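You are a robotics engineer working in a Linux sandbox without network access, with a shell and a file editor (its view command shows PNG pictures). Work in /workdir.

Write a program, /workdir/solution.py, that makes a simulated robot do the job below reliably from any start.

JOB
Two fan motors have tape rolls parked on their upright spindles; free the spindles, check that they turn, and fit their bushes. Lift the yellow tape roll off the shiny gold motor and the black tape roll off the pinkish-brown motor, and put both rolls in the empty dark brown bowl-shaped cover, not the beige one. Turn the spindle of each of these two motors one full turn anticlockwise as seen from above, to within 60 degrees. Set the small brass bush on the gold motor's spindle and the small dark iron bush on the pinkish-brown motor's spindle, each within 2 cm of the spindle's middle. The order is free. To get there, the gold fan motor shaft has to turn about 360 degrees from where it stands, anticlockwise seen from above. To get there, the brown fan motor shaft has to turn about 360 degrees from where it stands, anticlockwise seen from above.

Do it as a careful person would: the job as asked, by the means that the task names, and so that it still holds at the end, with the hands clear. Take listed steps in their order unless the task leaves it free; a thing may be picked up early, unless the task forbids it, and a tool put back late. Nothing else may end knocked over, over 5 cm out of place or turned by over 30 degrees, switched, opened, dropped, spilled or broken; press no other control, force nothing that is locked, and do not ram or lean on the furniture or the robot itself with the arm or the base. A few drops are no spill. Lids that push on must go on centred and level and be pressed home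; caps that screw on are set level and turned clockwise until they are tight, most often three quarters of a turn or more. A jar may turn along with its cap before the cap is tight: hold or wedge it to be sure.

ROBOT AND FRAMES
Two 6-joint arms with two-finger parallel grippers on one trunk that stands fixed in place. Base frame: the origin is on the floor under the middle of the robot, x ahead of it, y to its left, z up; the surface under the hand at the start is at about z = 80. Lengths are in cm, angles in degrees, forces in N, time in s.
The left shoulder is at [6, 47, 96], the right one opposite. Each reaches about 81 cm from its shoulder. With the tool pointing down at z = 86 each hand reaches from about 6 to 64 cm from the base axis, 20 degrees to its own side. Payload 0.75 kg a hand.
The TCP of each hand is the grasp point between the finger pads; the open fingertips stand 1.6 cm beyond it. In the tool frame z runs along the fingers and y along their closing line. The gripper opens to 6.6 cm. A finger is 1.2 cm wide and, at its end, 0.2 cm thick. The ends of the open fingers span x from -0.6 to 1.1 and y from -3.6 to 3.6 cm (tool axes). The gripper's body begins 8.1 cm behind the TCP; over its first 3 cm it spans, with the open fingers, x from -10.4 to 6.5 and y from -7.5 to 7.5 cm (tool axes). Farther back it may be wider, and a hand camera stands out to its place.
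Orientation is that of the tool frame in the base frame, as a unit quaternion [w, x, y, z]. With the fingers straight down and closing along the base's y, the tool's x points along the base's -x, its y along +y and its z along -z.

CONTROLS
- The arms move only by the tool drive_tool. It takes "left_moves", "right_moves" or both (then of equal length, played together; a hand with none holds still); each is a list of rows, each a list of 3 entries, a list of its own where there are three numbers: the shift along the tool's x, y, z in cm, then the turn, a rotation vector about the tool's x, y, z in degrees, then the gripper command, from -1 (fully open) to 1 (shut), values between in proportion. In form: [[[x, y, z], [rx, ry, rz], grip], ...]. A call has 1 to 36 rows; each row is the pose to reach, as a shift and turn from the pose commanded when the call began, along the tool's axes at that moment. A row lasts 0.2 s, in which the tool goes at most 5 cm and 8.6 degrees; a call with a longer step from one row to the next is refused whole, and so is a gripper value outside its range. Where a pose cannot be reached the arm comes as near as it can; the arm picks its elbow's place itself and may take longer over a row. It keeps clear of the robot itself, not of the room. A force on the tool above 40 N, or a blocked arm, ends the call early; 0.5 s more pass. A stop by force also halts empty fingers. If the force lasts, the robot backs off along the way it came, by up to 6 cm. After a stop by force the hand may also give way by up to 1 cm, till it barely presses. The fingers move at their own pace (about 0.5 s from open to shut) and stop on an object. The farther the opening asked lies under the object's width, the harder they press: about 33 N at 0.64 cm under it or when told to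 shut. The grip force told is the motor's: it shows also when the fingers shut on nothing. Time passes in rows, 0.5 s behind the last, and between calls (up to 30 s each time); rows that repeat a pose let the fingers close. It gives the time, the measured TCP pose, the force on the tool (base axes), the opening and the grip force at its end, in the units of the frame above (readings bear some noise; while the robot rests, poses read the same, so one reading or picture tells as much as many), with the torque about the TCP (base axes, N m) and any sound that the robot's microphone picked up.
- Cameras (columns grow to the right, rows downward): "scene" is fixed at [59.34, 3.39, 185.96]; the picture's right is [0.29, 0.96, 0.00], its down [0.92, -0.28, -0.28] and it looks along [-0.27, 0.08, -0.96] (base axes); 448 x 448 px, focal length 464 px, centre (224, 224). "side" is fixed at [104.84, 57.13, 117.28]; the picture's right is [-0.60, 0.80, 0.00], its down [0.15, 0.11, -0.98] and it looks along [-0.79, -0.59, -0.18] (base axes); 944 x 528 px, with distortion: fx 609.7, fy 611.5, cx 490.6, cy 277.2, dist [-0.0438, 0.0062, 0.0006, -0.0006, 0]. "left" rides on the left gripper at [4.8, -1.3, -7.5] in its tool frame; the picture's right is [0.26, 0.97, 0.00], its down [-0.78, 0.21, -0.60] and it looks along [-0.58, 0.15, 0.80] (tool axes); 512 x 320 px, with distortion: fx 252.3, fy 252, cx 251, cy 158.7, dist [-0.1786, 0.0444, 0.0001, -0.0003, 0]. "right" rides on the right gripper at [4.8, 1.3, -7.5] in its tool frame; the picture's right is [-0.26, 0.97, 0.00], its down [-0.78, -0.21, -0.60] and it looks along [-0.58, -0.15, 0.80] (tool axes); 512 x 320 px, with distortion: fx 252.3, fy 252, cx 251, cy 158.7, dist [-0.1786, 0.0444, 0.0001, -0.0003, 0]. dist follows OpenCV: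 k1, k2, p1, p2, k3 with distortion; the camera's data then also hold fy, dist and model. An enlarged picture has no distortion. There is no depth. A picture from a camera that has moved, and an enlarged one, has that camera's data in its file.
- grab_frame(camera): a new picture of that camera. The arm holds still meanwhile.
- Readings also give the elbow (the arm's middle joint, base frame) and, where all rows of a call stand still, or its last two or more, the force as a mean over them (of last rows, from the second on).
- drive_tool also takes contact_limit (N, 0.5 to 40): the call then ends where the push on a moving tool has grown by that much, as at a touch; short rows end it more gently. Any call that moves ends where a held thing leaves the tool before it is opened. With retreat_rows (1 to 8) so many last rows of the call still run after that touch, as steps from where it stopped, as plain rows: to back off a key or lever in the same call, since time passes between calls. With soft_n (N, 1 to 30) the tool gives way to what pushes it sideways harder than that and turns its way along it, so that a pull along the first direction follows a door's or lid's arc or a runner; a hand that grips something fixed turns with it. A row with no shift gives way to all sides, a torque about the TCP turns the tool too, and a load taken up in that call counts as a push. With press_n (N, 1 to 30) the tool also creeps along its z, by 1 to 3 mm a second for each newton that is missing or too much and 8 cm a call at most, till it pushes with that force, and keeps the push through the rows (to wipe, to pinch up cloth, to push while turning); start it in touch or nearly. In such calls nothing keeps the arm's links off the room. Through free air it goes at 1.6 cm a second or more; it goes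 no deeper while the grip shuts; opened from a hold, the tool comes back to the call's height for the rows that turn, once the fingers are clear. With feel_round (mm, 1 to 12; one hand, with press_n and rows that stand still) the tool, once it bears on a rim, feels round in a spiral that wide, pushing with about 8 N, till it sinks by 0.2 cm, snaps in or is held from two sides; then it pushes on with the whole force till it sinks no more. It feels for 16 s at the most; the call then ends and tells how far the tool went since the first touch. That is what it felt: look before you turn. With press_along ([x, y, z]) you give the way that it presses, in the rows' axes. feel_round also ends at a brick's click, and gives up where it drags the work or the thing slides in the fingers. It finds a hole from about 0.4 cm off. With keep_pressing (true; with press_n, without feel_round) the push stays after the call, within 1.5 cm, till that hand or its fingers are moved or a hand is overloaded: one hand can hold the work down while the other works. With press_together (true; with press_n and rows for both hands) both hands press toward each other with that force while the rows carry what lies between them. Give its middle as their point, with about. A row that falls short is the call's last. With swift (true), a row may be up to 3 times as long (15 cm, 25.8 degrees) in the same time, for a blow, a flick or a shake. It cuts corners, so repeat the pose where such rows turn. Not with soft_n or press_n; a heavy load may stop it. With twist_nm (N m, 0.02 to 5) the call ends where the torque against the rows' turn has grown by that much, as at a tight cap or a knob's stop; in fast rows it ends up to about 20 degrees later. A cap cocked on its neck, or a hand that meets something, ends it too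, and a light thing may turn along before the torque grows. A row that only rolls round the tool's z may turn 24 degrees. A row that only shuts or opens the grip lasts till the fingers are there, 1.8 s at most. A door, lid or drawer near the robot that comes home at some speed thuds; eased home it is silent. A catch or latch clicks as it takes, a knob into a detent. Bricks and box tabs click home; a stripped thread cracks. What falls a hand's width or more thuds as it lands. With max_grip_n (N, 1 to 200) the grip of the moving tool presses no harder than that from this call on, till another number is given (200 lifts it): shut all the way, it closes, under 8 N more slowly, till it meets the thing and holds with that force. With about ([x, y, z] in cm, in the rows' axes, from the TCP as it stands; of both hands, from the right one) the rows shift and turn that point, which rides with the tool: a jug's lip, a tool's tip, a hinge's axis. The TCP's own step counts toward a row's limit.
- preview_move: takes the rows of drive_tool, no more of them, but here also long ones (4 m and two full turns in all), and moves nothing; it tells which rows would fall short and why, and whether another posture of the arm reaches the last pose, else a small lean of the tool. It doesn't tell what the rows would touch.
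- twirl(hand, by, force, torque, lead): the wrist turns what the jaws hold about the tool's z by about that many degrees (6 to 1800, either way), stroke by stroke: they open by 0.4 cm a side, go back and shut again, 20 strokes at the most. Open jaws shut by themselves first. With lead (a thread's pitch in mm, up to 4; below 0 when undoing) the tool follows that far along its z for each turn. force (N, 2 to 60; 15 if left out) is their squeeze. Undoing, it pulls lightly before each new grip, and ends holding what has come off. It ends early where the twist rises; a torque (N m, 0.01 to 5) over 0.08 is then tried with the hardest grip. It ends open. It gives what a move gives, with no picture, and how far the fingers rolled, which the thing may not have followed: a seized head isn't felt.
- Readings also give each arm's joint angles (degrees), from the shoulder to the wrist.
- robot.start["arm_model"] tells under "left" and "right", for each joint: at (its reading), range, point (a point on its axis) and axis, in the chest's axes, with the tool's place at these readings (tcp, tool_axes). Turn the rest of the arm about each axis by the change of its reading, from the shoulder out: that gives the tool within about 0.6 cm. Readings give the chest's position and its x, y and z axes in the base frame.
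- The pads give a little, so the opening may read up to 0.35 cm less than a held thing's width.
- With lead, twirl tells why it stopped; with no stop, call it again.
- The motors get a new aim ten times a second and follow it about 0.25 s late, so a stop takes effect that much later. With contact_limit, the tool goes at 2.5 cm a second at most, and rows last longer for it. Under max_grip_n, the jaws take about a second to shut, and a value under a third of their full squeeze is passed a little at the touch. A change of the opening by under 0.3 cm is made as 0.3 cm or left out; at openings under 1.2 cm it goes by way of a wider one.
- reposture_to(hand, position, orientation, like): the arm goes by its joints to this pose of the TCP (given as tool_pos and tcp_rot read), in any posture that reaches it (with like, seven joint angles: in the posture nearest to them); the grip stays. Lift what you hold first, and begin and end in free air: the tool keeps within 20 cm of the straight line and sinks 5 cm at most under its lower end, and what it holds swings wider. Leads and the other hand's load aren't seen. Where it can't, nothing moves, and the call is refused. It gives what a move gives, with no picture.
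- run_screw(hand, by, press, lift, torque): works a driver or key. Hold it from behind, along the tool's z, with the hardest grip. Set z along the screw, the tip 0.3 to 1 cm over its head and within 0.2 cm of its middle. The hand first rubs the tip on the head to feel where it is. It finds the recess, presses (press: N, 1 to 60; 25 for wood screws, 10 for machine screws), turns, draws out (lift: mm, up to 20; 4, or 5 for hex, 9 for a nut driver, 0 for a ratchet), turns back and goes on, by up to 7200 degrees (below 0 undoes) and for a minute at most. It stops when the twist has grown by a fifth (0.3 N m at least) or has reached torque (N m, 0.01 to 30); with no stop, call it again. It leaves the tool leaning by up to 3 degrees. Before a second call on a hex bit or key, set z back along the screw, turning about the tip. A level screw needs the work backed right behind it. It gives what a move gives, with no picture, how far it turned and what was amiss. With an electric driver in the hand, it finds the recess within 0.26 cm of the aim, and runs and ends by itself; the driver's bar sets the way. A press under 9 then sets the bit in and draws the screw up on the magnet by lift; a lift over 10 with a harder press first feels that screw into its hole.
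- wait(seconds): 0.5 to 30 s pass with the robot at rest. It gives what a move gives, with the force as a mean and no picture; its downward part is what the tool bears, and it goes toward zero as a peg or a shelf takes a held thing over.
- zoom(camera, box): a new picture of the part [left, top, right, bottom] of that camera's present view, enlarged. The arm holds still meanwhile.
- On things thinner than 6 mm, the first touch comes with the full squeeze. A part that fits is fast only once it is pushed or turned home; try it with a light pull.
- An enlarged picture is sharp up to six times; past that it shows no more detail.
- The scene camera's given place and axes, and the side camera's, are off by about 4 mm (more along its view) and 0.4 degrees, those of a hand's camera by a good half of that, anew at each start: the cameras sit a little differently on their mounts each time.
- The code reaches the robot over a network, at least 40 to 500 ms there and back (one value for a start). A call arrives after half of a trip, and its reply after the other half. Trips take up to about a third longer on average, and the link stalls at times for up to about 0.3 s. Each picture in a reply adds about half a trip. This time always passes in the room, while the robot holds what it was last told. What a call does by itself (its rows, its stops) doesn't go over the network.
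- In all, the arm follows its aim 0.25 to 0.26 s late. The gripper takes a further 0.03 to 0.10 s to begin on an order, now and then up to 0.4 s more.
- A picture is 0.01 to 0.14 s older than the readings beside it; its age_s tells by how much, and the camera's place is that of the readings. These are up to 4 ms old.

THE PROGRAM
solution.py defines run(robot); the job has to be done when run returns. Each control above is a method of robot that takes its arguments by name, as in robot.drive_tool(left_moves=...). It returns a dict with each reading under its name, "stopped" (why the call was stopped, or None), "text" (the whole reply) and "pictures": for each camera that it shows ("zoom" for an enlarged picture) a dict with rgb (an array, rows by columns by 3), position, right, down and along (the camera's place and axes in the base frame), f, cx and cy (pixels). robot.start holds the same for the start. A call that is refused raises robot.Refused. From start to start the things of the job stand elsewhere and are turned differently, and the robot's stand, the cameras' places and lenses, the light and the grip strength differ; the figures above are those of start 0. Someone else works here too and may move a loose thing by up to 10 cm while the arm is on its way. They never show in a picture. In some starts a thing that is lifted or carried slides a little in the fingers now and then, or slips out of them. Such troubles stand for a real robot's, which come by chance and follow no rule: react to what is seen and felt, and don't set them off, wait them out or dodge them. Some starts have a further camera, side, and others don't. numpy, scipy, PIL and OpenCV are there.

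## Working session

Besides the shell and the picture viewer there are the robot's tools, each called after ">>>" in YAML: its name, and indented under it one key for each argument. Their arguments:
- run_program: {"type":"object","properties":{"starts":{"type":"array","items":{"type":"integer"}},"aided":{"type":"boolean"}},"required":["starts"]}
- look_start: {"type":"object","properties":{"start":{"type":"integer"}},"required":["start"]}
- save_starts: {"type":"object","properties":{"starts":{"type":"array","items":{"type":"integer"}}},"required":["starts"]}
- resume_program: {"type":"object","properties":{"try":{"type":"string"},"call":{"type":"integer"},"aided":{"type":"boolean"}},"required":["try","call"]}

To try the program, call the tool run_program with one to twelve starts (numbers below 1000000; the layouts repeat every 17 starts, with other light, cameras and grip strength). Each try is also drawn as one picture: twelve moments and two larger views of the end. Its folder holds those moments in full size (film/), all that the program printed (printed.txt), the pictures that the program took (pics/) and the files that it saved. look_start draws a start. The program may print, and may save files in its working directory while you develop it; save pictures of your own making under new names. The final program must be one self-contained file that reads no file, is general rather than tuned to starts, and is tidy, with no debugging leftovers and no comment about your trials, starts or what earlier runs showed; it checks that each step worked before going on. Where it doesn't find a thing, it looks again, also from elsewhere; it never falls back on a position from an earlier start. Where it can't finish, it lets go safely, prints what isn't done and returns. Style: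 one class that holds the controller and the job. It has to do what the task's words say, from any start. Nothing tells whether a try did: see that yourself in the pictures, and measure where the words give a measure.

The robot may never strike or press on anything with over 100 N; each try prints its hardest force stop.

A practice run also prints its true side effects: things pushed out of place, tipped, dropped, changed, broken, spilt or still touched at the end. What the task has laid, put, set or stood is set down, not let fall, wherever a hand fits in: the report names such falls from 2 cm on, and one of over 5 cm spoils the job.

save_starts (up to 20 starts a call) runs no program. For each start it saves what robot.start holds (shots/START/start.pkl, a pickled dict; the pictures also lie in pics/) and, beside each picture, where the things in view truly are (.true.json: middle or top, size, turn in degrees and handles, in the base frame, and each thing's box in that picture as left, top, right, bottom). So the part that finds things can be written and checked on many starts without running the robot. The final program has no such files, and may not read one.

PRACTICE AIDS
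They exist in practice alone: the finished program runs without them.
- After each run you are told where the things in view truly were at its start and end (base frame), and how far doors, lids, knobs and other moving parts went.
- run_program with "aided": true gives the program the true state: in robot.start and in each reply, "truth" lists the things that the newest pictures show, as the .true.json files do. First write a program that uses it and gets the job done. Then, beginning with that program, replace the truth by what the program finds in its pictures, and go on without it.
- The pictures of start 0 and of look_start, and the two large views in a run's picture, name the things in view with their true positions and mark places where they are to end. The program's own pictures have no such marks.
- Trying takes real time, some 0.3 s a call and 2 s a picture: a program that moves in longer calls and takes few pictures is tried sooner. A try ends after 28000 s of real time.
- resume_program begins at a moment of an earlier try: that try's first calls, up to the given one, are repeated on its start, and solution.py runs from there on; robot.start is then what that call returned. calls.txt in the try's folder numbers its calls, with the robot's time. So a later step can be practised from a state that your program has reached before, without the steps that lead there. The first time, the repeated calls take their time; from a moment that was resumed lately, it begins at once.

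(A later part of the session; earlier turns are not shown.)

```bash
cd /workdir; sed -n 760,980p dev/job.py; cat dev/hooks.py; cat dev/x5.py
```

```text
        motor, roll, _ = self.SIDES[hand]
        spindle, pic = self.view_motor(hand, loaded=True)
        pose = self.spot(pic, roll, spindle, 1.5, tilt=0.5)
        if roll in self.lifted and (pose is None or abs(pose["centre"][2] - spindle["centre"][2]) > 0.8):
            return False
        self.need(pose, roll)
        self.freed.discard(hand)
        self.offset[hand] = spindle["centre"] - self.locate(motor)
        top, heading = SHAPES[motor]["height"], self.heading(hand, pose["centre"])
        lean = max(least_lean, self.lean_for(hand, pose["centre"] + 4 * UP))
        pose = self.pick(hand, roll, pose, heading, lean, top + 1.0)
        self.offset[hand] = pose["centre"] - self.locate(motor)
        self.move(hand, *self.carrying(hand, pose["centre"] + (top + 2.3) * UP, UP, heading), within=0.5, pace=1.0)
        return True

    def in_cover(self, roll, pose, cover):
        offset = middle_of(SHAPES[roll], pose) - cover
        return np.linalg.norm(offset[:2]) < 4.5 and offset[2] < SHAPES["cover"]["height"]

    def stow_roll(self, hand):
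        """Lays the roll in the cover, each roll on its own side."""
        roll = self.SIDES[hand][1]
        cover = self.locate("cover")
        if self.cover_side is None:
            self.cover_side = self.heading("right", cover)
        side = self.cover_side + (180 if hand == "left" else 0)
        towards = self.heading(hand, cover)
        towards += (side - towards + 90) % 180 - 90
        offset = (3.0 if hand == "left" else 2.3) * level(side)
        lean = min(self.lean_for(hand, cover + offset + 7 * UP), MOST_LEAN - 4)
        if self.stretch(hand, cover + offset + 5 * UP, attitude(towards, lean)) > EASY_REACH + 2:
            lean, offset = MOST_LEAN, 0.8 * offset
        if not self.held[hand] and (roll in self.laid or not self.lift_roll(hand, lean)):
            self.freed.add(hand)
            self.locate(roll)
            if not self.in_cover(roll, self.where[roll], cover):
                self.laid.discard(roll)
            elif roll in self.laid or self.best_grip(hand, roll, self.where[roll], [lean])[0] > CRAMPED:
                return
            else:
                self.laid.add(roll)
        self.freed.add(hand)
        self.take(hand, roll, lean)
        self.travel(hand, *self.carrying(hand, cover + self.offset[hand] - 5.5 * level(towards) + 7 * UP, UP, towards),
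                    np.clip(self.tip(hand)[2], BENCH + 9, BENCH + 14))
        pic = self.picture(hand)
        self.in_hand(hand, pic)
        cover = {"centre": cover + self.offset[hand], "axis": UP}
        cover = self.need(self.spot(pic, "cover", cover, 0, tilt=1.2, slack=1.2), "cover")
        far = self.stretch(hand, *self.carrying(hand, cover["centre"] + offset + 5.2 * UP, UP, towards)) - FULL_REACH + 1
        offset = offset * np.clip(1 - far / np.linalg.norm(offset), 0.3, 1)
        self.move(hand, *self.carrying(hand, cover["centre"] + 0.7 * offset + 5.8 * UP, cover["axis"], towards), within=0.4)
        pic = self.picture(hand)
        self.in_hand(hand, pic)
        cover = self.need(self.spot(pic, "cover", cover, 0, tilt=1.2, slack=0.8), "cover")
        centre, axis = cover["centre"], cover["axis"]
        self.laid.add(roll)
        offset = turn_between(UP, axis) @ offset
        self.move(hand, *self.carrying(hand, centre + 0.9 * offset + 5.2 * axis, axis, towards), within=0.3, pace=1.0)
        path = [self.carrying(hand, centre + share * offset + height * axis, axis, towards)
                for share, height in ((0.92, 4.8), (0.96, 4.2), (1, 3.6), (1, 3.0), (1, 2.4), (1, 2.0), (1, 1.8))]
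        self.follow(hand, path, touching=True)
        self.note("placed", far, offset, self.tip(hand) - path[-1][0], self.now[f"{hand}_contact_force"])
        self.release(hand, 5)
        self.jaws(hand, FULL_OPENING)
        self.move(hand, centre + offset - 4 * level(towards) + 10 * UP, within=1.5)
        pose = self.recognise(self.picture(hand), roll, centre + offset + UP, 3)
        if not (pose and self.in_cover(roll, pose, centre)):
            raise RuntimeError(f"the {roll} is not seen in the cover")
        self.where[roll] = pose

    def turn_spindle(self, hand):
        motor = self.SIDES[hand][0]
        top = SHAPES[motor]["height"]
        pose, _ = self.view_motor(hand)
        heading = self.heading(hand, pose["centre"])
        lean = self.lean_for(hand, pose["centre"] + (top + 1) * UP, 45)
        self.move(hand, pose["centre"] + (top + 1.5) * pose["axis"], attitude(heading, lean, pose["axis"]), within=0.3)
        self.jaws(hand, 4.0)
        pose = self.view_spindle(hand, pose)[0]
        axis, hold = pose["axis"], pose["centre"] + (top - 1.2) * pose["axis"]
        self.move(hand, hold, attitude(heading, lean, axis), within=0.2, pace=1.0)
        while self.turned[hand] < 345:
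            stroke = min(92, 362 - self.turned[hand])
            self.move(hand, hold, attitude(heading - stroke / 2, lean, axis), within=0.12)
            self.jaws(hand, 0)
            self.note("spindle", self.opening(hand), self.now[f"{hand}_contact_force"])
            if not 1.0 < self.opening(hand) < 1.9:
                raise RuntimeError(f"the fingers missed the {motor}'s spindle")
            tip, before = self.tip(hand), self.axes(hand)
            try:
                self.follow(hand, [(tip, Rotation.from_rotvec(a * axis, degrees=True).as_matrix() @ before)
                                   for a in np.linspace(0, stroke, 19)[1:]], touching=True)
            finally:
                self.turned[hand] += Rotation.from_matrix(self.axes(hand) @ before.T).as_rotvec(degrees=True) @ axis
                self.note("turned", self.turned[hand], self.opening(hand), self.now[f"{hand}_contact_force"], self.tip(hand) - tip)
                self.jaws(hand, 4.0)
        self.move(hand, hold + 3 * axis, attitude(heading, lean, axis), pace=1.5)
        self.view_spindle(hand, pose)

    def bush_offset(self, hand, span=0.0):
        """How far the held bush's foot is from the spindle's top: outwards, to the left and up."""
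        spindle, bush, _ = self.view_spindle(hand, self.spindle[hand], span, 1.0 if span else 0.3)
        axis, top = spindle["axis"], SHAPES[self.SIDES[hand][0]]["height"]
        left = unit(np.cross(axis, level(self.heading(hand, spindle["centre"]))))
        offset = np.array([np.cross(left, axis), left, axis]) @ (bush["centre"] - spindle["centre"] - top * axis)
        self.note("offset", offset, np.degrees(np.array([np.cross(left, axis), left]) @ bush["axis"]))
        return offset

    def over_spindle(self, hand, out, up, tilt):
        """The hand pose that holds the bush's foot so far out from the spindle's top and above it,
        with its near edge dipped by tilt."""
        spindle = self.spindle[hand]
        top, heading = SHAPES[self.SIDES[hand][0]]["height"], self.heading(hand, spindle["centre"])
        axis = Rotation.from_rotvec(-tilt * level(heading + 90), degrees=True).apply(spindle["axis"])
        return self.carrying(hand, spindle["centre"] + top * spindle["axis"] + out * level(heading) + up * UP, axis, heading)

    def thread(self, hand):
        """Hooks the tilted bush over the spindle's near edge, slides it home and rights it.
        Tells whether the spindle has entered."""
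        self.move(hand, *self.over_spindle(hand, -HOOK, 0.6, HOOK_TILT), within=0.35, pace=0.8)
        for _ in range(4):
            out, aside, up = self.bush_offset(hand)
            if abs(aside) < 0.05:
                break
            self.swivel(hand, -aside)
        tip, axes = self.tip(hand), self.axes(hand)
        foot = tip + axes @ (self.held[hand]["centre"] - TIP)
        heading = self.heading(hand, tip)
        stages = [(out + t * (-HOOK - out), up + t * (-0.3 - up), 0) for t in np.linspace(0, 1, 5)[1:]]
        stages += [(HOOK * (2 * t - 1), -0.3 - 0.15 * t, 0) for t in np.linspace(0, 1, 7)[1:]]
        stages += [(HOOK * (1 - t), -0.45 - 0.5 * t, HOOK_TILT * t) for t in np.linspace(0, 1, 8)[1:]]
        path = []
        for along, height, righted in stages:
            turn = Rotation.from_rotvec(righted * level(heading + 90), degrees=True).as_matrix()
            path.append((foot + (along - out) * level(heading) + (height - up) * UP + turn @ (tip - foot), turn @ axes))
        self.follow(hand, path, touching=True, planar=True)
        after = self.bush_offset(hand)
        self.note("THREAD", np.array([out, aside, up]), "->", after, self.now[f"{hand}_contact_force"])
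        return after[2] < -0.3 and np.hypot(*after[:2]) < 0.2

    def seated(self, hand):
        """Looks whether the bush sits at the foot of its spindle."""
        motor, _, bush = self.SIDES[hand]
        place = self.spindle[hand]["centre"]
        self.hover(hand, place - level(self.heading(hand, place)) + (SHAPES[motor]["height"] + 2.5) * UP)
        spindle, _, pic = self.view_spindle(hand, self.spindle[hand], 0.8, 1.0, bush)
        pose = self.spot(pic, bush, spindle, 0, tilt=1)
        self.note("SEAT", pose and pose["centre"] - spindle["centre"], pose and pose["match"])
        return pose is not None and np.linalg.norm(pose["centre"] - spindle["centre"]) < 0.5

    def fit_bush(self, hand):
        motor, _, bush = self.SIDES[hand]
        top = SHAPES[motor]["height"]
        if not self.held[hand]:
            if hand not in self.spindle:
                self.view_motor(hand)
            if bush in self.lifted and self.seated(hand):
                return
        self.take(hand, bush, self.lean_for(hand, self.spindle[hand]["centre"] + (top + 1) * UP))
        here, (tip, axes) = self.tip(hand), self.over_spindle(hand, 0.3, 3.5, HOOK_TILT)
        back = (here - tip) * [1, 1, 0]
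        near = tip + back * min(1, 10 / np.linalg.norm(back))
        self.rise(hand, max(BENCH + 7, self.ground(np.linspace(here, near, 20))[:10].max() + 6), within=1.5)
        self.move(hand, near, axes, within=1.5)
        self.move(hand, tip, axes)
        self.bush_offset(hand, 1.2)
        for _ in range(5):
            self.move(hand, *self.over_spindle(hand, -0.4, 1.2, 0.7 * HOOK_TILT), within=0.5, pace=0.8)
            self.bush_offset(hand)
            if self.thread(hand):
                break
        else:
            raise RuntimeError(f"the {bush} does not go on to the spindle")
        self.follow(hand, self.line(hand, *self.over_spindle(hand, 0, 0.1 - top, 0), pace=0.6), touching=True)
        self.release(hand, top + 1)
        if not self.seated(hand):
            raise RuntimeError(f"the {bush} is not seated")

    def look_round(self):
        for name in ("gold motor", "brown motor", "cover", "brass bush", "iron bush"):
            self.locate(name)

    def let_go(self):
        for hand in self.SIDES:
            if self.held[hand]:
                self.set_down(hand, hand, 2 * CRAMPED)
                self.park(hand)

    def attempt(self, step, *args):
        """Tries a step till it works, standing back to look afresh after each trouble."""
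        for self.tries in range(TRIES):
            try:
                self.stand_back()
                if not self.tries:
                    self.before = self.picture("scene")
                step(*args)
                return True
            except (RuntimeError, ValueError, self.robot.Refused) as trouble:
                print(f"Trouble: {trouble}.")
                self.lag = {h: LAG.copy() for h in self.SIDES}
                self.note("TROUBLE", trouble)
        return False

    def run(self):
        self.attempt(self.look_round)
        for hand, (motor, roll, bush) in self.SIDES.items():
            for step, goal in ((self.stow_roll, f"putting the {roll} in the cover"),
                               (self.turn_spindle, f"turning the {motor}'s spindle"),
                               (self.fit_bush, f"fitting the {bush}")):
                ready = (step == self.stow_roll or hand in self.freed) and not any(self.held.values())
                if not (ready and self.attempt(step, hand)):
                    print(f"Not done: {goal}.")
                    self.attempt(self.let_go)
        self.attempt(self.let_go)


def run(robot):
    SpindleJob(robot).run()


import pickle as _pk
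_LOG = []
_NOTES = open('notes.txt', 'w')
def _fmt(t):
    if isinstance(t, np.ndarray): return '['+' '.join('%.2f' % x if abs(x)<100 else '%.0f' % x for x in t.ravel())+']'
    if isinstance(t, float): return '%.2f' % t
    return str(t)
def _note(self, *things):
    print('[%d %.0fs]' % (self._n, self.now['time']), *map(_fmt, things), file=_NOTES, flush=True)
SpindleJob.note = _note
SpindleJob._n = 0
_call = SpindleJob.call
_T = {}
def _c(self, control, **args):
    r = _call(self, control, **args); self._n += 1
    for t in r.get('truth', []): _T[t['name']] = t
    if r.get('stopped'): self.note('STOP', r['stopped'])
    if control not in ('zoom', 'grab_frame'):
        _LOG.append(dict(kind='move', n=self._n, control=control, args=args, lag={h: v.copy() for h, v in self.lag.items()}, st={k: v for k, v in r.items() if k not in ('pictures', 'truth')}, T={t['name']: t for t in r.get('truth', [])}))
    return r
SpindleJob.call = _c
_picture = SpindleJob.picture
def _p(self, camera, *a, **k):
    pic = _picture(self, camera, *a, **k); pic['n'] = self._n; pic['camera'] = camera
    _LOG.append(dict(kind='pic', n=self._n, camera=camera, pic={k: v for k, v in pic.items() if k not in ('colour', 'tone', 'gx', 'gy', 'clear')}, T=dict(_T), opening=self.opening(camera) if camera in self.SIDES else None))
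    return pic
SpindleJob.picture = _p
_fit = fit
def fit(pic, shape, centre, axis, slack, tilt):
    r = _fit(pic, shape, centre, axis, slack, tilt)
    _LOG.append(dict(kind='fit', n=pic.get('n'), shape=shape, guess=(centre, axis, slack, tilt), result=None if r is None else dict(r), clear=np.packbits(pic['clear'] > 0.5)))
    return r
SpindleJob.trails = lambda self, hand, way, trail, angles: _LOG.append(dict(kind='trail', n=self._n, hand=hand, way=way, trail=trail, angles=angles))
def run(robot):
    job = SpindleJob(robot)
    try: job.run()
    finally: _pk.dump(_LOG, open('log.pkl', 'wb'))


_rng = np.random.default_rng()
_c0 = SpindleJob.call
_LEFT = {'yellow roll': 1, 'black roll': 1, 'brass bush': 1, 'iron bush': 1}
_BUDGET = {}
def _drop(self, control, **args):
    if control == 'drive_tool':
        hand = 'left' if 'left_moves' in args else 'right'
        held = self.held[hand]; rows = args[hand + '_moves']
        if held and _LEFT[held['name']] > 0:
            n = held['name']
            _BUDGET.setdefault(n, int(_rng.integers(3, 26 if 'roll' in n else 30)))
            if _BUDGET[n] < len(rows):
                k = _BUDGET.pop(n); _LEFT[n] -= 1
                g = max(-1.0, 1 - 2 * (self.opening(hand) + 0.7) / 6.6)
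                for r in rows[k:]: r[2] = g
                self.note('DROP', n, k, len(rows))
                reply = _c0(self, control, **args)
                _c0(self, control, **{hand + '_moves': [[[0, 0, 0], [0, 0, 0], g]] * 2})
                r2 = _c0(self, control, **{hand + '_moves': [[[0, 0, 0], [0, 0, 0], 1.0]]})
                return dict(r2, stopped=reply['stopped'])
            _BUDGET[n] -= len(rows)
    return _c0(self, control, **args)
SpindleJob.call = _drop
SpindleJob.turn_spindle = lambda self, hand: self.view_spindle(hand, self.view_motor(hand)[0])
_run0 = run
def run(robot):
    import io, contextlib
    with contextlib.redirect_stdout(io.StringIO()) as out: _run0(robot)
    print(*[l for l in out.getvalue().splitlines() if l.startswith('Not')])
```

```bash
cd /workdir; cat dev/vision.py
```

```text
def unit(v):
    v = np.asarray(v, float)
    return v / np.linalg.norm(v, axis=-1, keepdims=True)


def across(axis):
    """Two unit vectors square to the axis and to each other."""
    u = unit(np.cross([0, 1, 0] if abs(axis[1]) < 0.9 else [1, 0, 0], axis))
    return u, np.cross(axis, u)


def project(pic, pts):
    """Pixel coordinates of points; nan where the lens does not see them."""
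    d = np.asarray(pts, float) - pic["position"]
    depth = d @ pic["along"]
    depth = np.where(depth > 0.5, depth, np.nan)
    x, y = d @ pic["right"] / depth, d @ pic["down"] / depth
    if "dist" in pic:
        k1, k2, p1, p2, k3 = pic["dist"]
        r2 = x * x + y * y
        s = np.where(r2 < 4, 1 + r2 * (k1 + r2 * (k2 + r2 * k3)), np.nan)
        x, y = (x * s + 2 * p1 * x * y + p2 * (r2 + 2 * x * x),
                y * s + 2 * p2 * x * y + p1 * (r2 + 2 * y * y))
    return np.stack([pic["cx"] + pic["f"] * x, pic["cy"] + pic.get("fy", pic["f"]) * y], -1)


def sample(image, uv):
    """Image values at a 2-d array of pixel coordinates; zero outside."""
    where = np.nan_to_num(uv - 0.5, nan=-99).clip(-99, 9999).astype(np.float32)
    return cv2.remap(image, where, None, cv2.INTER_LINEAR)


def prepare(pic):
    """Adds what the finders need: gradients, their noise, and the usable pixels."""
    pic = dict(pic)
    pic["colour"] = np.asarray(pic["rgb"], np.float32)
    pic["tone"] = np.sqrt(pic["colour"] + 12)
    soft = cv2.GaussianBlur(pic["tone"], (0, 0), 1.0)
    pic["gx"], pic["gy"] = cv2.Sobel(soft, -1, 1, 0) / 8, cv2.Sobel(soft, -1, 0, 1) / 8
    pic["noise"] = max(0.02, float(np.percentile(np.linalg.norm(pic["gx"], axis=2), 40)))
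    pic["clear"] = np.zeros(soft.shape[:2], np.float32)
    pic["clear"][2:-2, 2:-2] = 1
    return pic


def outline(shape, centre, axis, eye):
    """Points and tangents of those edges of a round thing that it does not hide itself."""
    u, v = across(axis)
    basis = np.array([u, v, axis])
    eye = basis @ (eye - centre)
    pts, tangents = [], []
    for r, z in shape["rings"]:
        t = np.linspace(0, 2 * np.pi, int(36 + 8 * r), endpoint=False)
        pts.append(np.stack([r * np.cos(t), r * np.sin(t), np.full_like(t, z)], 1))
        tangents.append(np.stack([-np.sin(t), np.cos(t), 0 * t], 1))
    for r, z0, z1 in shape["walls"]:
        off = np.hypot(eye[0], eye[1])
        for side in (-1, 1) if off > 1.5 * r else ():
            t = np.arctan2(eye[1], eye[0]) + side * np.arccos(r / off)
            pts.append([[r * np.cos(t), r * np.sin(t), z] for z in np.linspace(z0, z1, 8)])
            tangents.append(np.tile(UP, (8, 1)))
    pts, tangents = np.vstack(pts), np.vstack(tangents)
    rays = pts[:, None] + unit(eye - pts)[:, None] * np.geomspace(0.04, 12, 40)[:, None]
    r, z = np.hypot(rays[..., 0], rays[..., 1]), rays[..., 2]
    seen = np.ones(len(pts), bool)
    for r0, r1, z0, z1 in shape["solid"]:
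        seen &= ~((r > r0 + 0.01) & (r < r1 - 0.01) & (z > z0 + 0.01) & (z < z1 - 0.01)).any(1)
    seen = np.flatnonzero(seen)
    if abs(unit(eye)[2]) < 0.5:     # seen from the side, many circles fall on one line
        cells = (pts[seen] @ np.array(across(unit(eye))).T / 0.15).round()
        seen = seen[np.unique(cells, axis=0, return_index=True)[1]]
    return centre + pts[seen] @ basis, tangents[seen] @ basis


def nearby_edges(pic, pts, tangents, centre, reach):
    """For each model point in view: how a shift and a turn about centre move it across
    its edge (pixels), and the offsets and strengths of the picture's edges near it."""
    uv = project(pic, pts)
    keep = sample(pic["clear"], uv[None])[0] > 0.99
    if keep.sum() < 12:
        return None
    pts, uv = pts[keep], uv[keep]
    along = unit(project(pic, pts + 0.01 * tangents[keep]) - uv)
    normal = np.stack([along[:, 1], -along[:, 0]], 1)
    shift = np.stack([((project(pic, pts + 0.01 * e) - uv) * normal).sum(1) / 0.01 for e in np.eye(3)], 1)
    jacobian = np.hstack([shift, np.cross(pts - centre, shift)])
    steps = np.arange(-np.ceil(reach), np.ceil(reach) + 0.1, 0.5)
    line = uv[:, None] + normal[:, None] * steps[:, None]
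    gx, gy = (sum(sample(pic[g], line + k * along[:, None]) for k in (-1.5, 0, 1.5)) / 3 for g in ("gx", "gy"))
    nx, ny = normal[:, 0, None, None], normal[:, 1, None, None]
    square = np.linalg.norm(gx * nx + gy * ny, axis=2)
    askew = np.linalg.norm(gy * nx - gx * ny, axis=2)[:, 1:-1]
    before, here, after = square[:, :-2], square[:, 1:-1], square[:, 2:]
    peak = (here > before) & (here >= after) & (sample(pic["clear"], line)[:, 1:-1] > 0.99)
    strength = np.maximum(here - 2 * askew, 0) ** 2
    weight = peak * strength / (strength + (3 * pic["noise"]) ** 2)
    offset = steps[1:-1] + 0.25 * (before - after) / np.minimum(before - 2 * here + after, -1e-9)
    best = np.argsort(-weight, axis=1)[:, :8]
    return jacobian, np.take_along_axis(offset, best, 1), np.take_along_axis(weight, best, 1)


def best_motion(edges, mean, spread, seeds, window):
    """The small motion that lays the model on the edges best, from each of the seeds,
    held by a prior (mean, spread). Gives it and the share of the model that is matched."""
    jacobian, offset, weight = edges
    stiffness = np.diag(1 / spread ** 2)
    worth = 60 / len(offset)
    motion = seeds
    for width in np.r_[np.geomspace(max(window, 1.2), 1.0, 8), 1.0, 1.0, 1.0]:
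        miss = offset - (motion @ jacobian.T)[..., None]
        like = weight * np.exp(-0.5 * (miss / width) ** 2)
        total = like.sum(2)
        trust = worth * total / (total + 0.15) / width ** 2
        aim = (like * offset).sum(2) / (total + 1e-9)
        weighted = jacobian.T * trust[:, None]
        motion = np.linalg.solve(weighted @ jacobian + stiffness,
                                 weighted @ aim[..., None] + (stiffness @ mean)[:, None])[..., 0]
    share = like.max(2).mean(1)
    best = np.argmax(share - 0.005 * (((motion - mean) / spread) ** 2).sum(1))
    return motion[best], float(share[best])


def fit(pic, shape, centre, axis, slack, tilt):
    """Refines the pose of a round thing (the middle of its foot, and its axis) in a
    picture. slack (cm) and tilt (degrees) say how far off the given pose may be."""
    grip = centre + shape["height"] * axis
    spread = np.r_[[max(2 * slack, 0.5)] * 3, [np.radians(tilt)] * 3]
    gone = np.zeros(6)
    random = np.random.default_rng(0)
    for scatter in (1.0, 0.4, 0.15):
        sight = grip - pic["position"]
        scale = pic["f"] / np.linalg.norm(sight)
        doubt = scatter * scale * (0.5 * slack + 0.4 * np.radians(tilt) * shape["height"])
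        pts, tangents = outline(shape, grip - shape["height"] * axis, axis, pic["position"])
        edges = nearby_edges(pic, pts, tangents, grip, 3 * doubt + 5)
        if edges is None:
            return None
        seeds = random.normal(size=(24, 6)) * scatter * np.r_[[0.3 * slack] * 3, spread[3:] * 0.7]
        seeds[:, :3] += random.normal(size=(24, 1)) * scatter * slack * unit(sight)
        seeds[0] = 0
        motion, share = best_motion(edges, -gone, spread, seeds, 0.5 * doubt)
        gone += motion
        grip, axis = grip + motion[:3], Rotation.from_rotvec(motion[3:]).apply(axis)
    return {"centre": grip - shape["height"] * axis, "axis": axis, "match": share,
            "in_view": len(edges[0]) / len(pts), "points": len(edges[0])}


def candidates(pic, shape, middle, span, count):
    """The likeliest places of an upright round thing whose foot is level with middle and
    within span of it, best first: its main rings are sought in views from straight above."""
    pixel = np.linalg.norm(middle - pic["position"]) / pic["f"]
    radii = [r for r, _ in shape["marks"]]
    cell = max(0.7 * pixel, min(min(radii) / 8, 0.3), max(radii) / 45)
    rim = int(max(radii) / cell) + 4
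    n = int(span / cell) + rim
    steps = np.arange(-n, n + 1) * cell
    grid = np.stack(np.meshgrid(middle[0] + steps, middle[1] + steps, middle[2]), -1)[:, :, 0]
    kx, ky = np.meshgrid(steps[n - rim:n + rim + 1], steps[n - rim:n + rim + 1])
    angle = 2 * np.arctan2(ky, kx)
    tone = cv2.GaussianBlur(pic["tone"], (0, 0), max(0.5, 0.5 * cell / pixel))
    score = 0
    for z in {z for _, z in shape["marks"]}:
        uv = project(pic, grid + z * UP)
        flat = cv2.GaussianBlur(sample(tone, uv), (0, 0), 0.7)
        clear = cv2.erode(sample(pic["clear"], uv), np.ones((5, 5), np.uint8)) > 0.99
        gx, gy = cv2.Sobel(flat, -1, 1, 0) / 8, cv2.Sobel(flat, -1, 0, 1) / 8
        power = (gx * gx + gy * gy).sum(2)
        if not clear.any():
            return []
        norm = clear / (power + 4 * np.median(power[clear]) + 1e-4)
        kernel = 0
        for r in (r for r, level in shape["marks"] if level == z):
            ring = np.exp(-0.5 * ((np.hypot(kx, ky) - r) / cell) ** 2)
            kernel = kernel + ring / ring.sum() / len(radii)
        score = score + cv2.filter2D((gx * gx - gy * gy).sum(2) * norm, -1, kernel * np.cos(angle))
        score = score + cv2.filter2D((2 * gx * gy).sum(2) * norm, -1, kernel * np.sin(angle))
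    score = score[rim:-rim, rim:-rim].astype(np.float32)
    peaks = np.argwhere((score >= cv2.dilate(score, np.ones((9, 9), np.uint8))) & (score > 0.05))
    peaks = sorted(peaks, key=lambda p: -score[p[0], p[1]])[:count]
    return [(grid[i + rim, j + rim], float(score[i, j])) for i, j in peaks]


def any_pose(pic, shape, middle, span, suits):
    """Fits of a round thing that may lie any way up, with its middle within span of a place.
    suits tells which poses are worth fitting."""
    sight = middle - pic["position"]
    scale = pic["f"] / (sight @ pic["along"])
    step = max(1.0, scale * shape["radius"] / 20)
    rim = int(1.5 * scale * shape["radius"] / step)
    n = int(span * scale / step) + rim
    steps = np.arange(-n, n + 1) * step
    at = project(pic, middle)
    uv = at + np.stack(np.meshgrid(steps, steps), -1)
    flat = cv2.GaussianBlur(sample(cv2.GaussianBlur(pic["tone"], (0, 0), 0.5 * step), uv), (0, 0), 0.7)
    clear = cv2.erode(sample(pic["clear"], uv), np.ones((5, 5), np.uint8)) > 0.99
    if not clear.any():
        return []
    gx, gy = cv2.Sobel(flat, -1, 1, 0) / 8, cv2.Sobel(flat, -1, 0, 1) / 8
    power = (gx * gx + gy * gy).sum(2)
    norm = clear / (power + 4 * np.median(power[clear]) + 1e-4)
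    fields = np.float32((gx * gx - gy * gy).sum(2) * norm), np.float32((2 * gx * gy).sum(2) * norm)
    k = np.arange(120) + 0.5
    slant, turn = np.arccos(1 - k / 60), 2.39996 * k
    axes = np.stack([np.sin(slant) * np.cos(turn), np.sin(slant) * np.sin(turn), np.cos(slant)], 1)
    rough = []
    for axis in np.vstack([UP, -UP, axes]):
        centre = middle - 0.5 * shape["height"] * axis
        pts, tangents = outline(shape, centre, axis, pic["position"])
        uv = project(pic, pts)
        along = project(pic, pts + 0.01 * tangents) - uv
        angle = 2 * np.arctan2(along[:, 0], -along[:, 1])
        cols, rows = (np.nan_to_num((uv - at) / step).round().clip(-rim, rim).astype(int) + rim).T
        score = 0
        for field, part in zip(fields, (np.cos(angle), np.sin(angle))):
            kernel = np.zeros((2 * rim + 1,) * 2, np.float32)
            np.add.at(kernel, (rows, cols), np.nan_to_num(part))
            score = score + cv2.matchTemplate(field, cv2.GaussianBlur(kernel, (0, 0), 0.7), cv2.TM_CCORR)
        _, best, _, peak = cv2.minMaxLoc(score)
        du, dv = steps[np.array(peak) + rim] / scale
        pose = {"centre": centre + du * np.array(pic["right"]) + dv * np.array(pic["down"]), "axis": axis}
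        if suits(pose):
            rough.append((best / np.sqrt(len(pts)), pose["centre"], axis))
    poses = [fit(pic, shape, centre, axis, 0.8, 8) for _, centre, axis in sorted(rough, key=lambda r: -r[0])[:14]]
    return [pose for pose in poses if pose and suits(pose)]
```

```bash
cd /workdir; ls runs | tail -12; for s in 47 51; do echo "=== $s"; sed -n '/DROP/,$p' runs/026_start$s/notes.txt | grep -v "spot\|survey\|offset\|in hand" | tail -60 | cut -c1-220; done
```

```text
024_start40
025_start41
025_start42
025_start43
025_start44
025_start45
026_start47
026_start49
026_start50
026_start51
026_start52
026_start53
=== 47
[246 372s] set down brass bush 27.35 [29.00 21.50 80.00] -30.00 42 161.32
[247 376s] TROUBLE the left hand was stopped: out of reach
[251 385s] set down brass bush 27.35 [29.00 21.50 80.00] -30.00 42 161.32
[252 389s] TROUBLE the left hand was stopped: out of reach
[256 397s] set down brass bush 28.04 [29.00 18.50 80.00] -30.00 42 161.32
[257 402s] TROUBLE the left hand was stopped: out of reach
[261 411s] set down brass bush 27.43 [35.00 21.50 80.00] 30.00 42 161.32
[262 415s] TROUBLE the left hand was stopped: out of reach
[266 423s] set down brass bush 27.86 [38.00 21.50 80.00] -30.00 42 161.32
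[267 428s] TROUBLE the left hand was stopped: out of reach
[271 436s] set down brass bush 28.40 [41.00 21.50 80.00] -30.00 42 161.32
[272 441s] TROUBLE the left hand was stopped: out of reach
[277 450s] set down brass bush 27.35 [29.00 21.50 80.00] -30.00 42 161.32
[278 454s] TROUBLE the left hand was stopped: out of reach
[282 462s] set down brass bush 27.34 [29.00 21.50 80.00] -30.00 42 161.32
[283 466s] TROUBLE the left hand was stopped: out of reach
[287 475s] set down brass bush 27.77 [29.00 21.50 80.00] -30.00 42 161.32
[288 479s] TROUBLE the left hand was stopped: out of reach
[292 487s] set down brass bush 27.77 [32.00 21.50 80.00] -30.00 42 161.32
[293 492s] TROUBLE the left hand was stopped: out of reach
[297 500s] set down brass bush 27.61 [35.00 21.50 80.00] -30.00 42 161.32
[298 504s] TROUBLE the left hand was stopped: out of reach
[302 513s] set down brass bush 27.97 [35.00 21.50 80.00] 60.00 42 161.32
[303 517s] TROUBLE the left hand was stopped: out of reach
[308 525s] set down brass bush 27.34 [29.00 21.50 80.00] -30.00 42 161.32
[309 530s] TROUBLE the left hand was stopped: out of reach
[313 538s] set down brass bush 27.34 [29.00 21.50 80.00] -30.00 42 161.32
[314 543s] TROUBLE the left hand was stopped: out of reach
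[318 551s] set down brass bush 28.19 [35.00 21.50 80.00] -30.00 42 161.32
[319 555s] TROUBLE the left hand was stopped: out of reach
[323 564s] set down brass bush 27.51 [29.00 21.50 80.00] -30.00 42 161.32
[324 568s] TROUBLE the left hand was stopped: out of reach
[328 576s] set down brass bush 27.84 [32.00 21.50 80.00] 30.00 42 161.32
[329 581s] TROUBLE the left hand was stopped: out of reach
[333 589s] set down brass bush 27.77 [29.00 21.50 80.00] -30.00 42 161.32
[334 593s] TROUBLE the left hand was stopped: out of reach
[339 602s] set down brass bush 27.34 [29.00 21.50 80.00] -30.00 42 161.32
[340 606s] TROUBLE the left hand was stopped: out of reach
[344 614s] set down brass bush 27.34 [29.00 21.50 80.00] -30.00 42 161.32
[345 619s] TROUBLE the left hand was stopped: out of reach
[349 627s] set down brass bush 27.54 [32.00 21.50 80.00] -30.00 42 161.32
[350 632s] TROUBLE the left hand was stopped: out of reach
[354 640s] set down brass bush 28.01 [32.00 21.50 80.00] -60.00 42 161.32
[355 644s] TROUBLE the left hand was stopped: out of reach
[359 653s] set down brass bush 27.42 [35.00 21.50 80.00] -30.00 42 161.32
[360 657s] TROUBLE the left hand was stopped: out of reach
[364 666s] set down brass bush 28.61 [35.00 21.50 80.00] 30.00 42 161.32
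[365 670s] TROUBLE the left hand was stopped: out of reach
[370 678s] set down brass bush 27.34 [29.00 21.50 80.00] -30.00 42 161.32
[371 683s] TROUBLE the left hand was stopped: out of reach
[375 692s] set down brass bush 27.36 [29.00 21.50 80.00] -30.00 42 161.32
[376 696s] TROUBLE the left hand was stopped: out of reach
[380 704s] set down brass bush 27.36 [29.00 21.50 80.00] -30.00 42 161.32
[381 709s] TROUBLE the left hand was stopped: out of reach
[385 717s] set down brass bush 27.45 [29.00 21.50 80.00] -30.00 42 161.32
[386 721s] TROUBLE the left hand was stopped: out of reach
[390 730s] set down brass bush 27.49 [38.00 21.50 80.00] -30.00 42 161.32
[391 734s] TROUBLE the left hand was stopped: out of reach
[395 742s] set down brass bush 27.84 [32.00 21.50 80.00] -30.00 42 161.32
[396 746s] TROUBLE the left hand was stopped: out of reach
=== 51
[136 155s] grip left [0.00 0.00 0.00]
[143 166s] gripped brass bush 2.30
[157 181s] THREAD [-0.35 0.03 0.51] -> [-0.01 0.02 -1.03] [-18.4, 6.2, -1.4]
[163 187s] SEAT [-0.00 0.04 0.11] 0.54
[170 197s] calibrate right [0.20 0.14 -0.36] 0.90
[180 207s] gripped black roll 5.87
[185 213s] DROP black roll 1 3
[188 217s] TROUBLE the black roll slipped out of the fingers
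[196 230s] calibrate right [0.20 0.14 -0.35] 0.92
[200 235s] changes [47.30 -12.00 88.40] [34.10 5.70 80.60] [26.00 -1.80 80.00]
[202 235s] recognise black roll [34.31 5.16 84.59] [0.12 0.19 0.97] 0.71 262 [84.09 79.13 79.14] 91.00
[203 235s] grip right [3.24 -15.00 32.00]
[205 242s] recognise black roll [34.81 5.23 85.01] [-0.13 -0.53 0.84] 0.47 136 [88.10 80.13 74.92] 82.00
[206 242s] TROUBLE the black roll is not where it was looked for
[210 252s] calibrate right [0.20 0.14 -0.35] 0.93
[214 256s] changes [47.60 -12.30 88.40] [34.10 5.70 80.60] [26.00 -1.80 80.00]
[216 256s] recognise black roll [34.31 5.16 84.57] [0.12 0.19 0.97] 0.71 262 [83.78 79.89 78.89] 91.00
[217 256s] grip right [3.73 -15.00 32.00]
[220 264s] recognise black roll [34.60 4.61 84.95] [0.16 0.19 0.97] 0.69 254 [94.15 87.08 76.30] 76.00
[221 264s] recognise black roll [34.60 4.59 84.91] [0.17 0.19 0.97] 0.78 246 [99.15 92.01 84.80] 76.00
[221 264s] grip right [2.76 -30.00 32.00]
[228 275s] gripped black roll 5.73
[236 283s] placed -3.01 [1.11 2.01 0.03] [-0.02 -0.02 -0.03] [0.5, -0.9, 5.2]
[240 287s] recognise black roll [37.93 10.40 82.06] [-0.07 -0.06 -1.00] 0.81 127 [63.49 60.36 59.76] 79.00
[247 299s] calibrate right [0.21 0.14 -0.41] 0.85
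[252 303s] grip right [0.52 -15.00 4.00]
[256 308s] grip right [0.52 -15.00 4.00]
[263 316s] gripped iron bush 2.32
[271 324s] DROP iron bush 1 2
[274 328s] TROUBLE the iron bush slipped out of the fingers
[283 340s] SEAT None None
[288 347s] changes [33.20 -10.20 80.00] [33.20 -18.90 80.00]
[310 364s] recognise iron bush [33.06 -18.44 80.68] [-0.01 -0.00 -1.00] 0.70 193 [80.06 73.98 64.28] 78.00
[314 370s] grip right [24.75 60.00 -30.00]
[314 370s] grip left [24.86 0.00 42.00]
[317 374s] recognise iron bush [33.05 -18.43 80.64] [-0.02 0.00 -1.00] 0.62 199 [74.04 67.88 59.10] 78.00
[318 374s] recognise iron bush [33.06 -18.47 80.79] [-0.01 -0.00 -1.00] 0.79 200 [71.69 66.01 57.58] 78.00
[318 374s] grip right [24.60 60.00 -30.00]
[325 385s] gripped iron bush 2.85
[327 387s] set down iron bush 22.40 [32.49 -21.10 80.00] -30.00 42 149.88
[330 393s] TROUBLE the right hand was stopped: out of reach
[331 394s] TROUBLE the right hand was stopped: out of reach
[335 401s] set down iron bush 25.01 [29.49 -12.10 80.00] 30.00 42 149.88
[337 406s] TROUBLE the right hand was stopped: out of reach
[341 413s] set down iron bush 25.11 [29.49 -21.10 80.00] 30.00 42 149.88
[343 418s] TROUBLE the right hand was stopped: out of reach
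[344 419s] TROUBLE the right hand was stopped: out of reach
[345 420s] TROUBLE the right hand was stopped: out of reach
[346 421s] TROUBLE the right hand was stopped: out of reach
[347 422s] TROUBLE the right hand was stopped: out of reach
[351 430s] set down iron bush 25.43 [29.49 -15.10 80.00] 60.00 42 149.88
[353 434s] TROUBLE the right hand was stopped: out of reach
[354 435s] TROUBLE the right hand was stopped: out of reach
[355 436s] TROUBLE the right hand was stopped: out of reach
[356 437s] TROUBLE the right hand was stopped: out of reach
[357 438s] TROUBLE the right hand was stopped: out of reach
[358 439s] TROUBLE the right hand was stopped: out of reach
[359 440s] TROUBLE the right hand was stopped: out of reach
[360 441s] TROUBLE the right hand was stopped: out of reach
[361 442s] TROUBLE the right hand was stopped: out of reach
```

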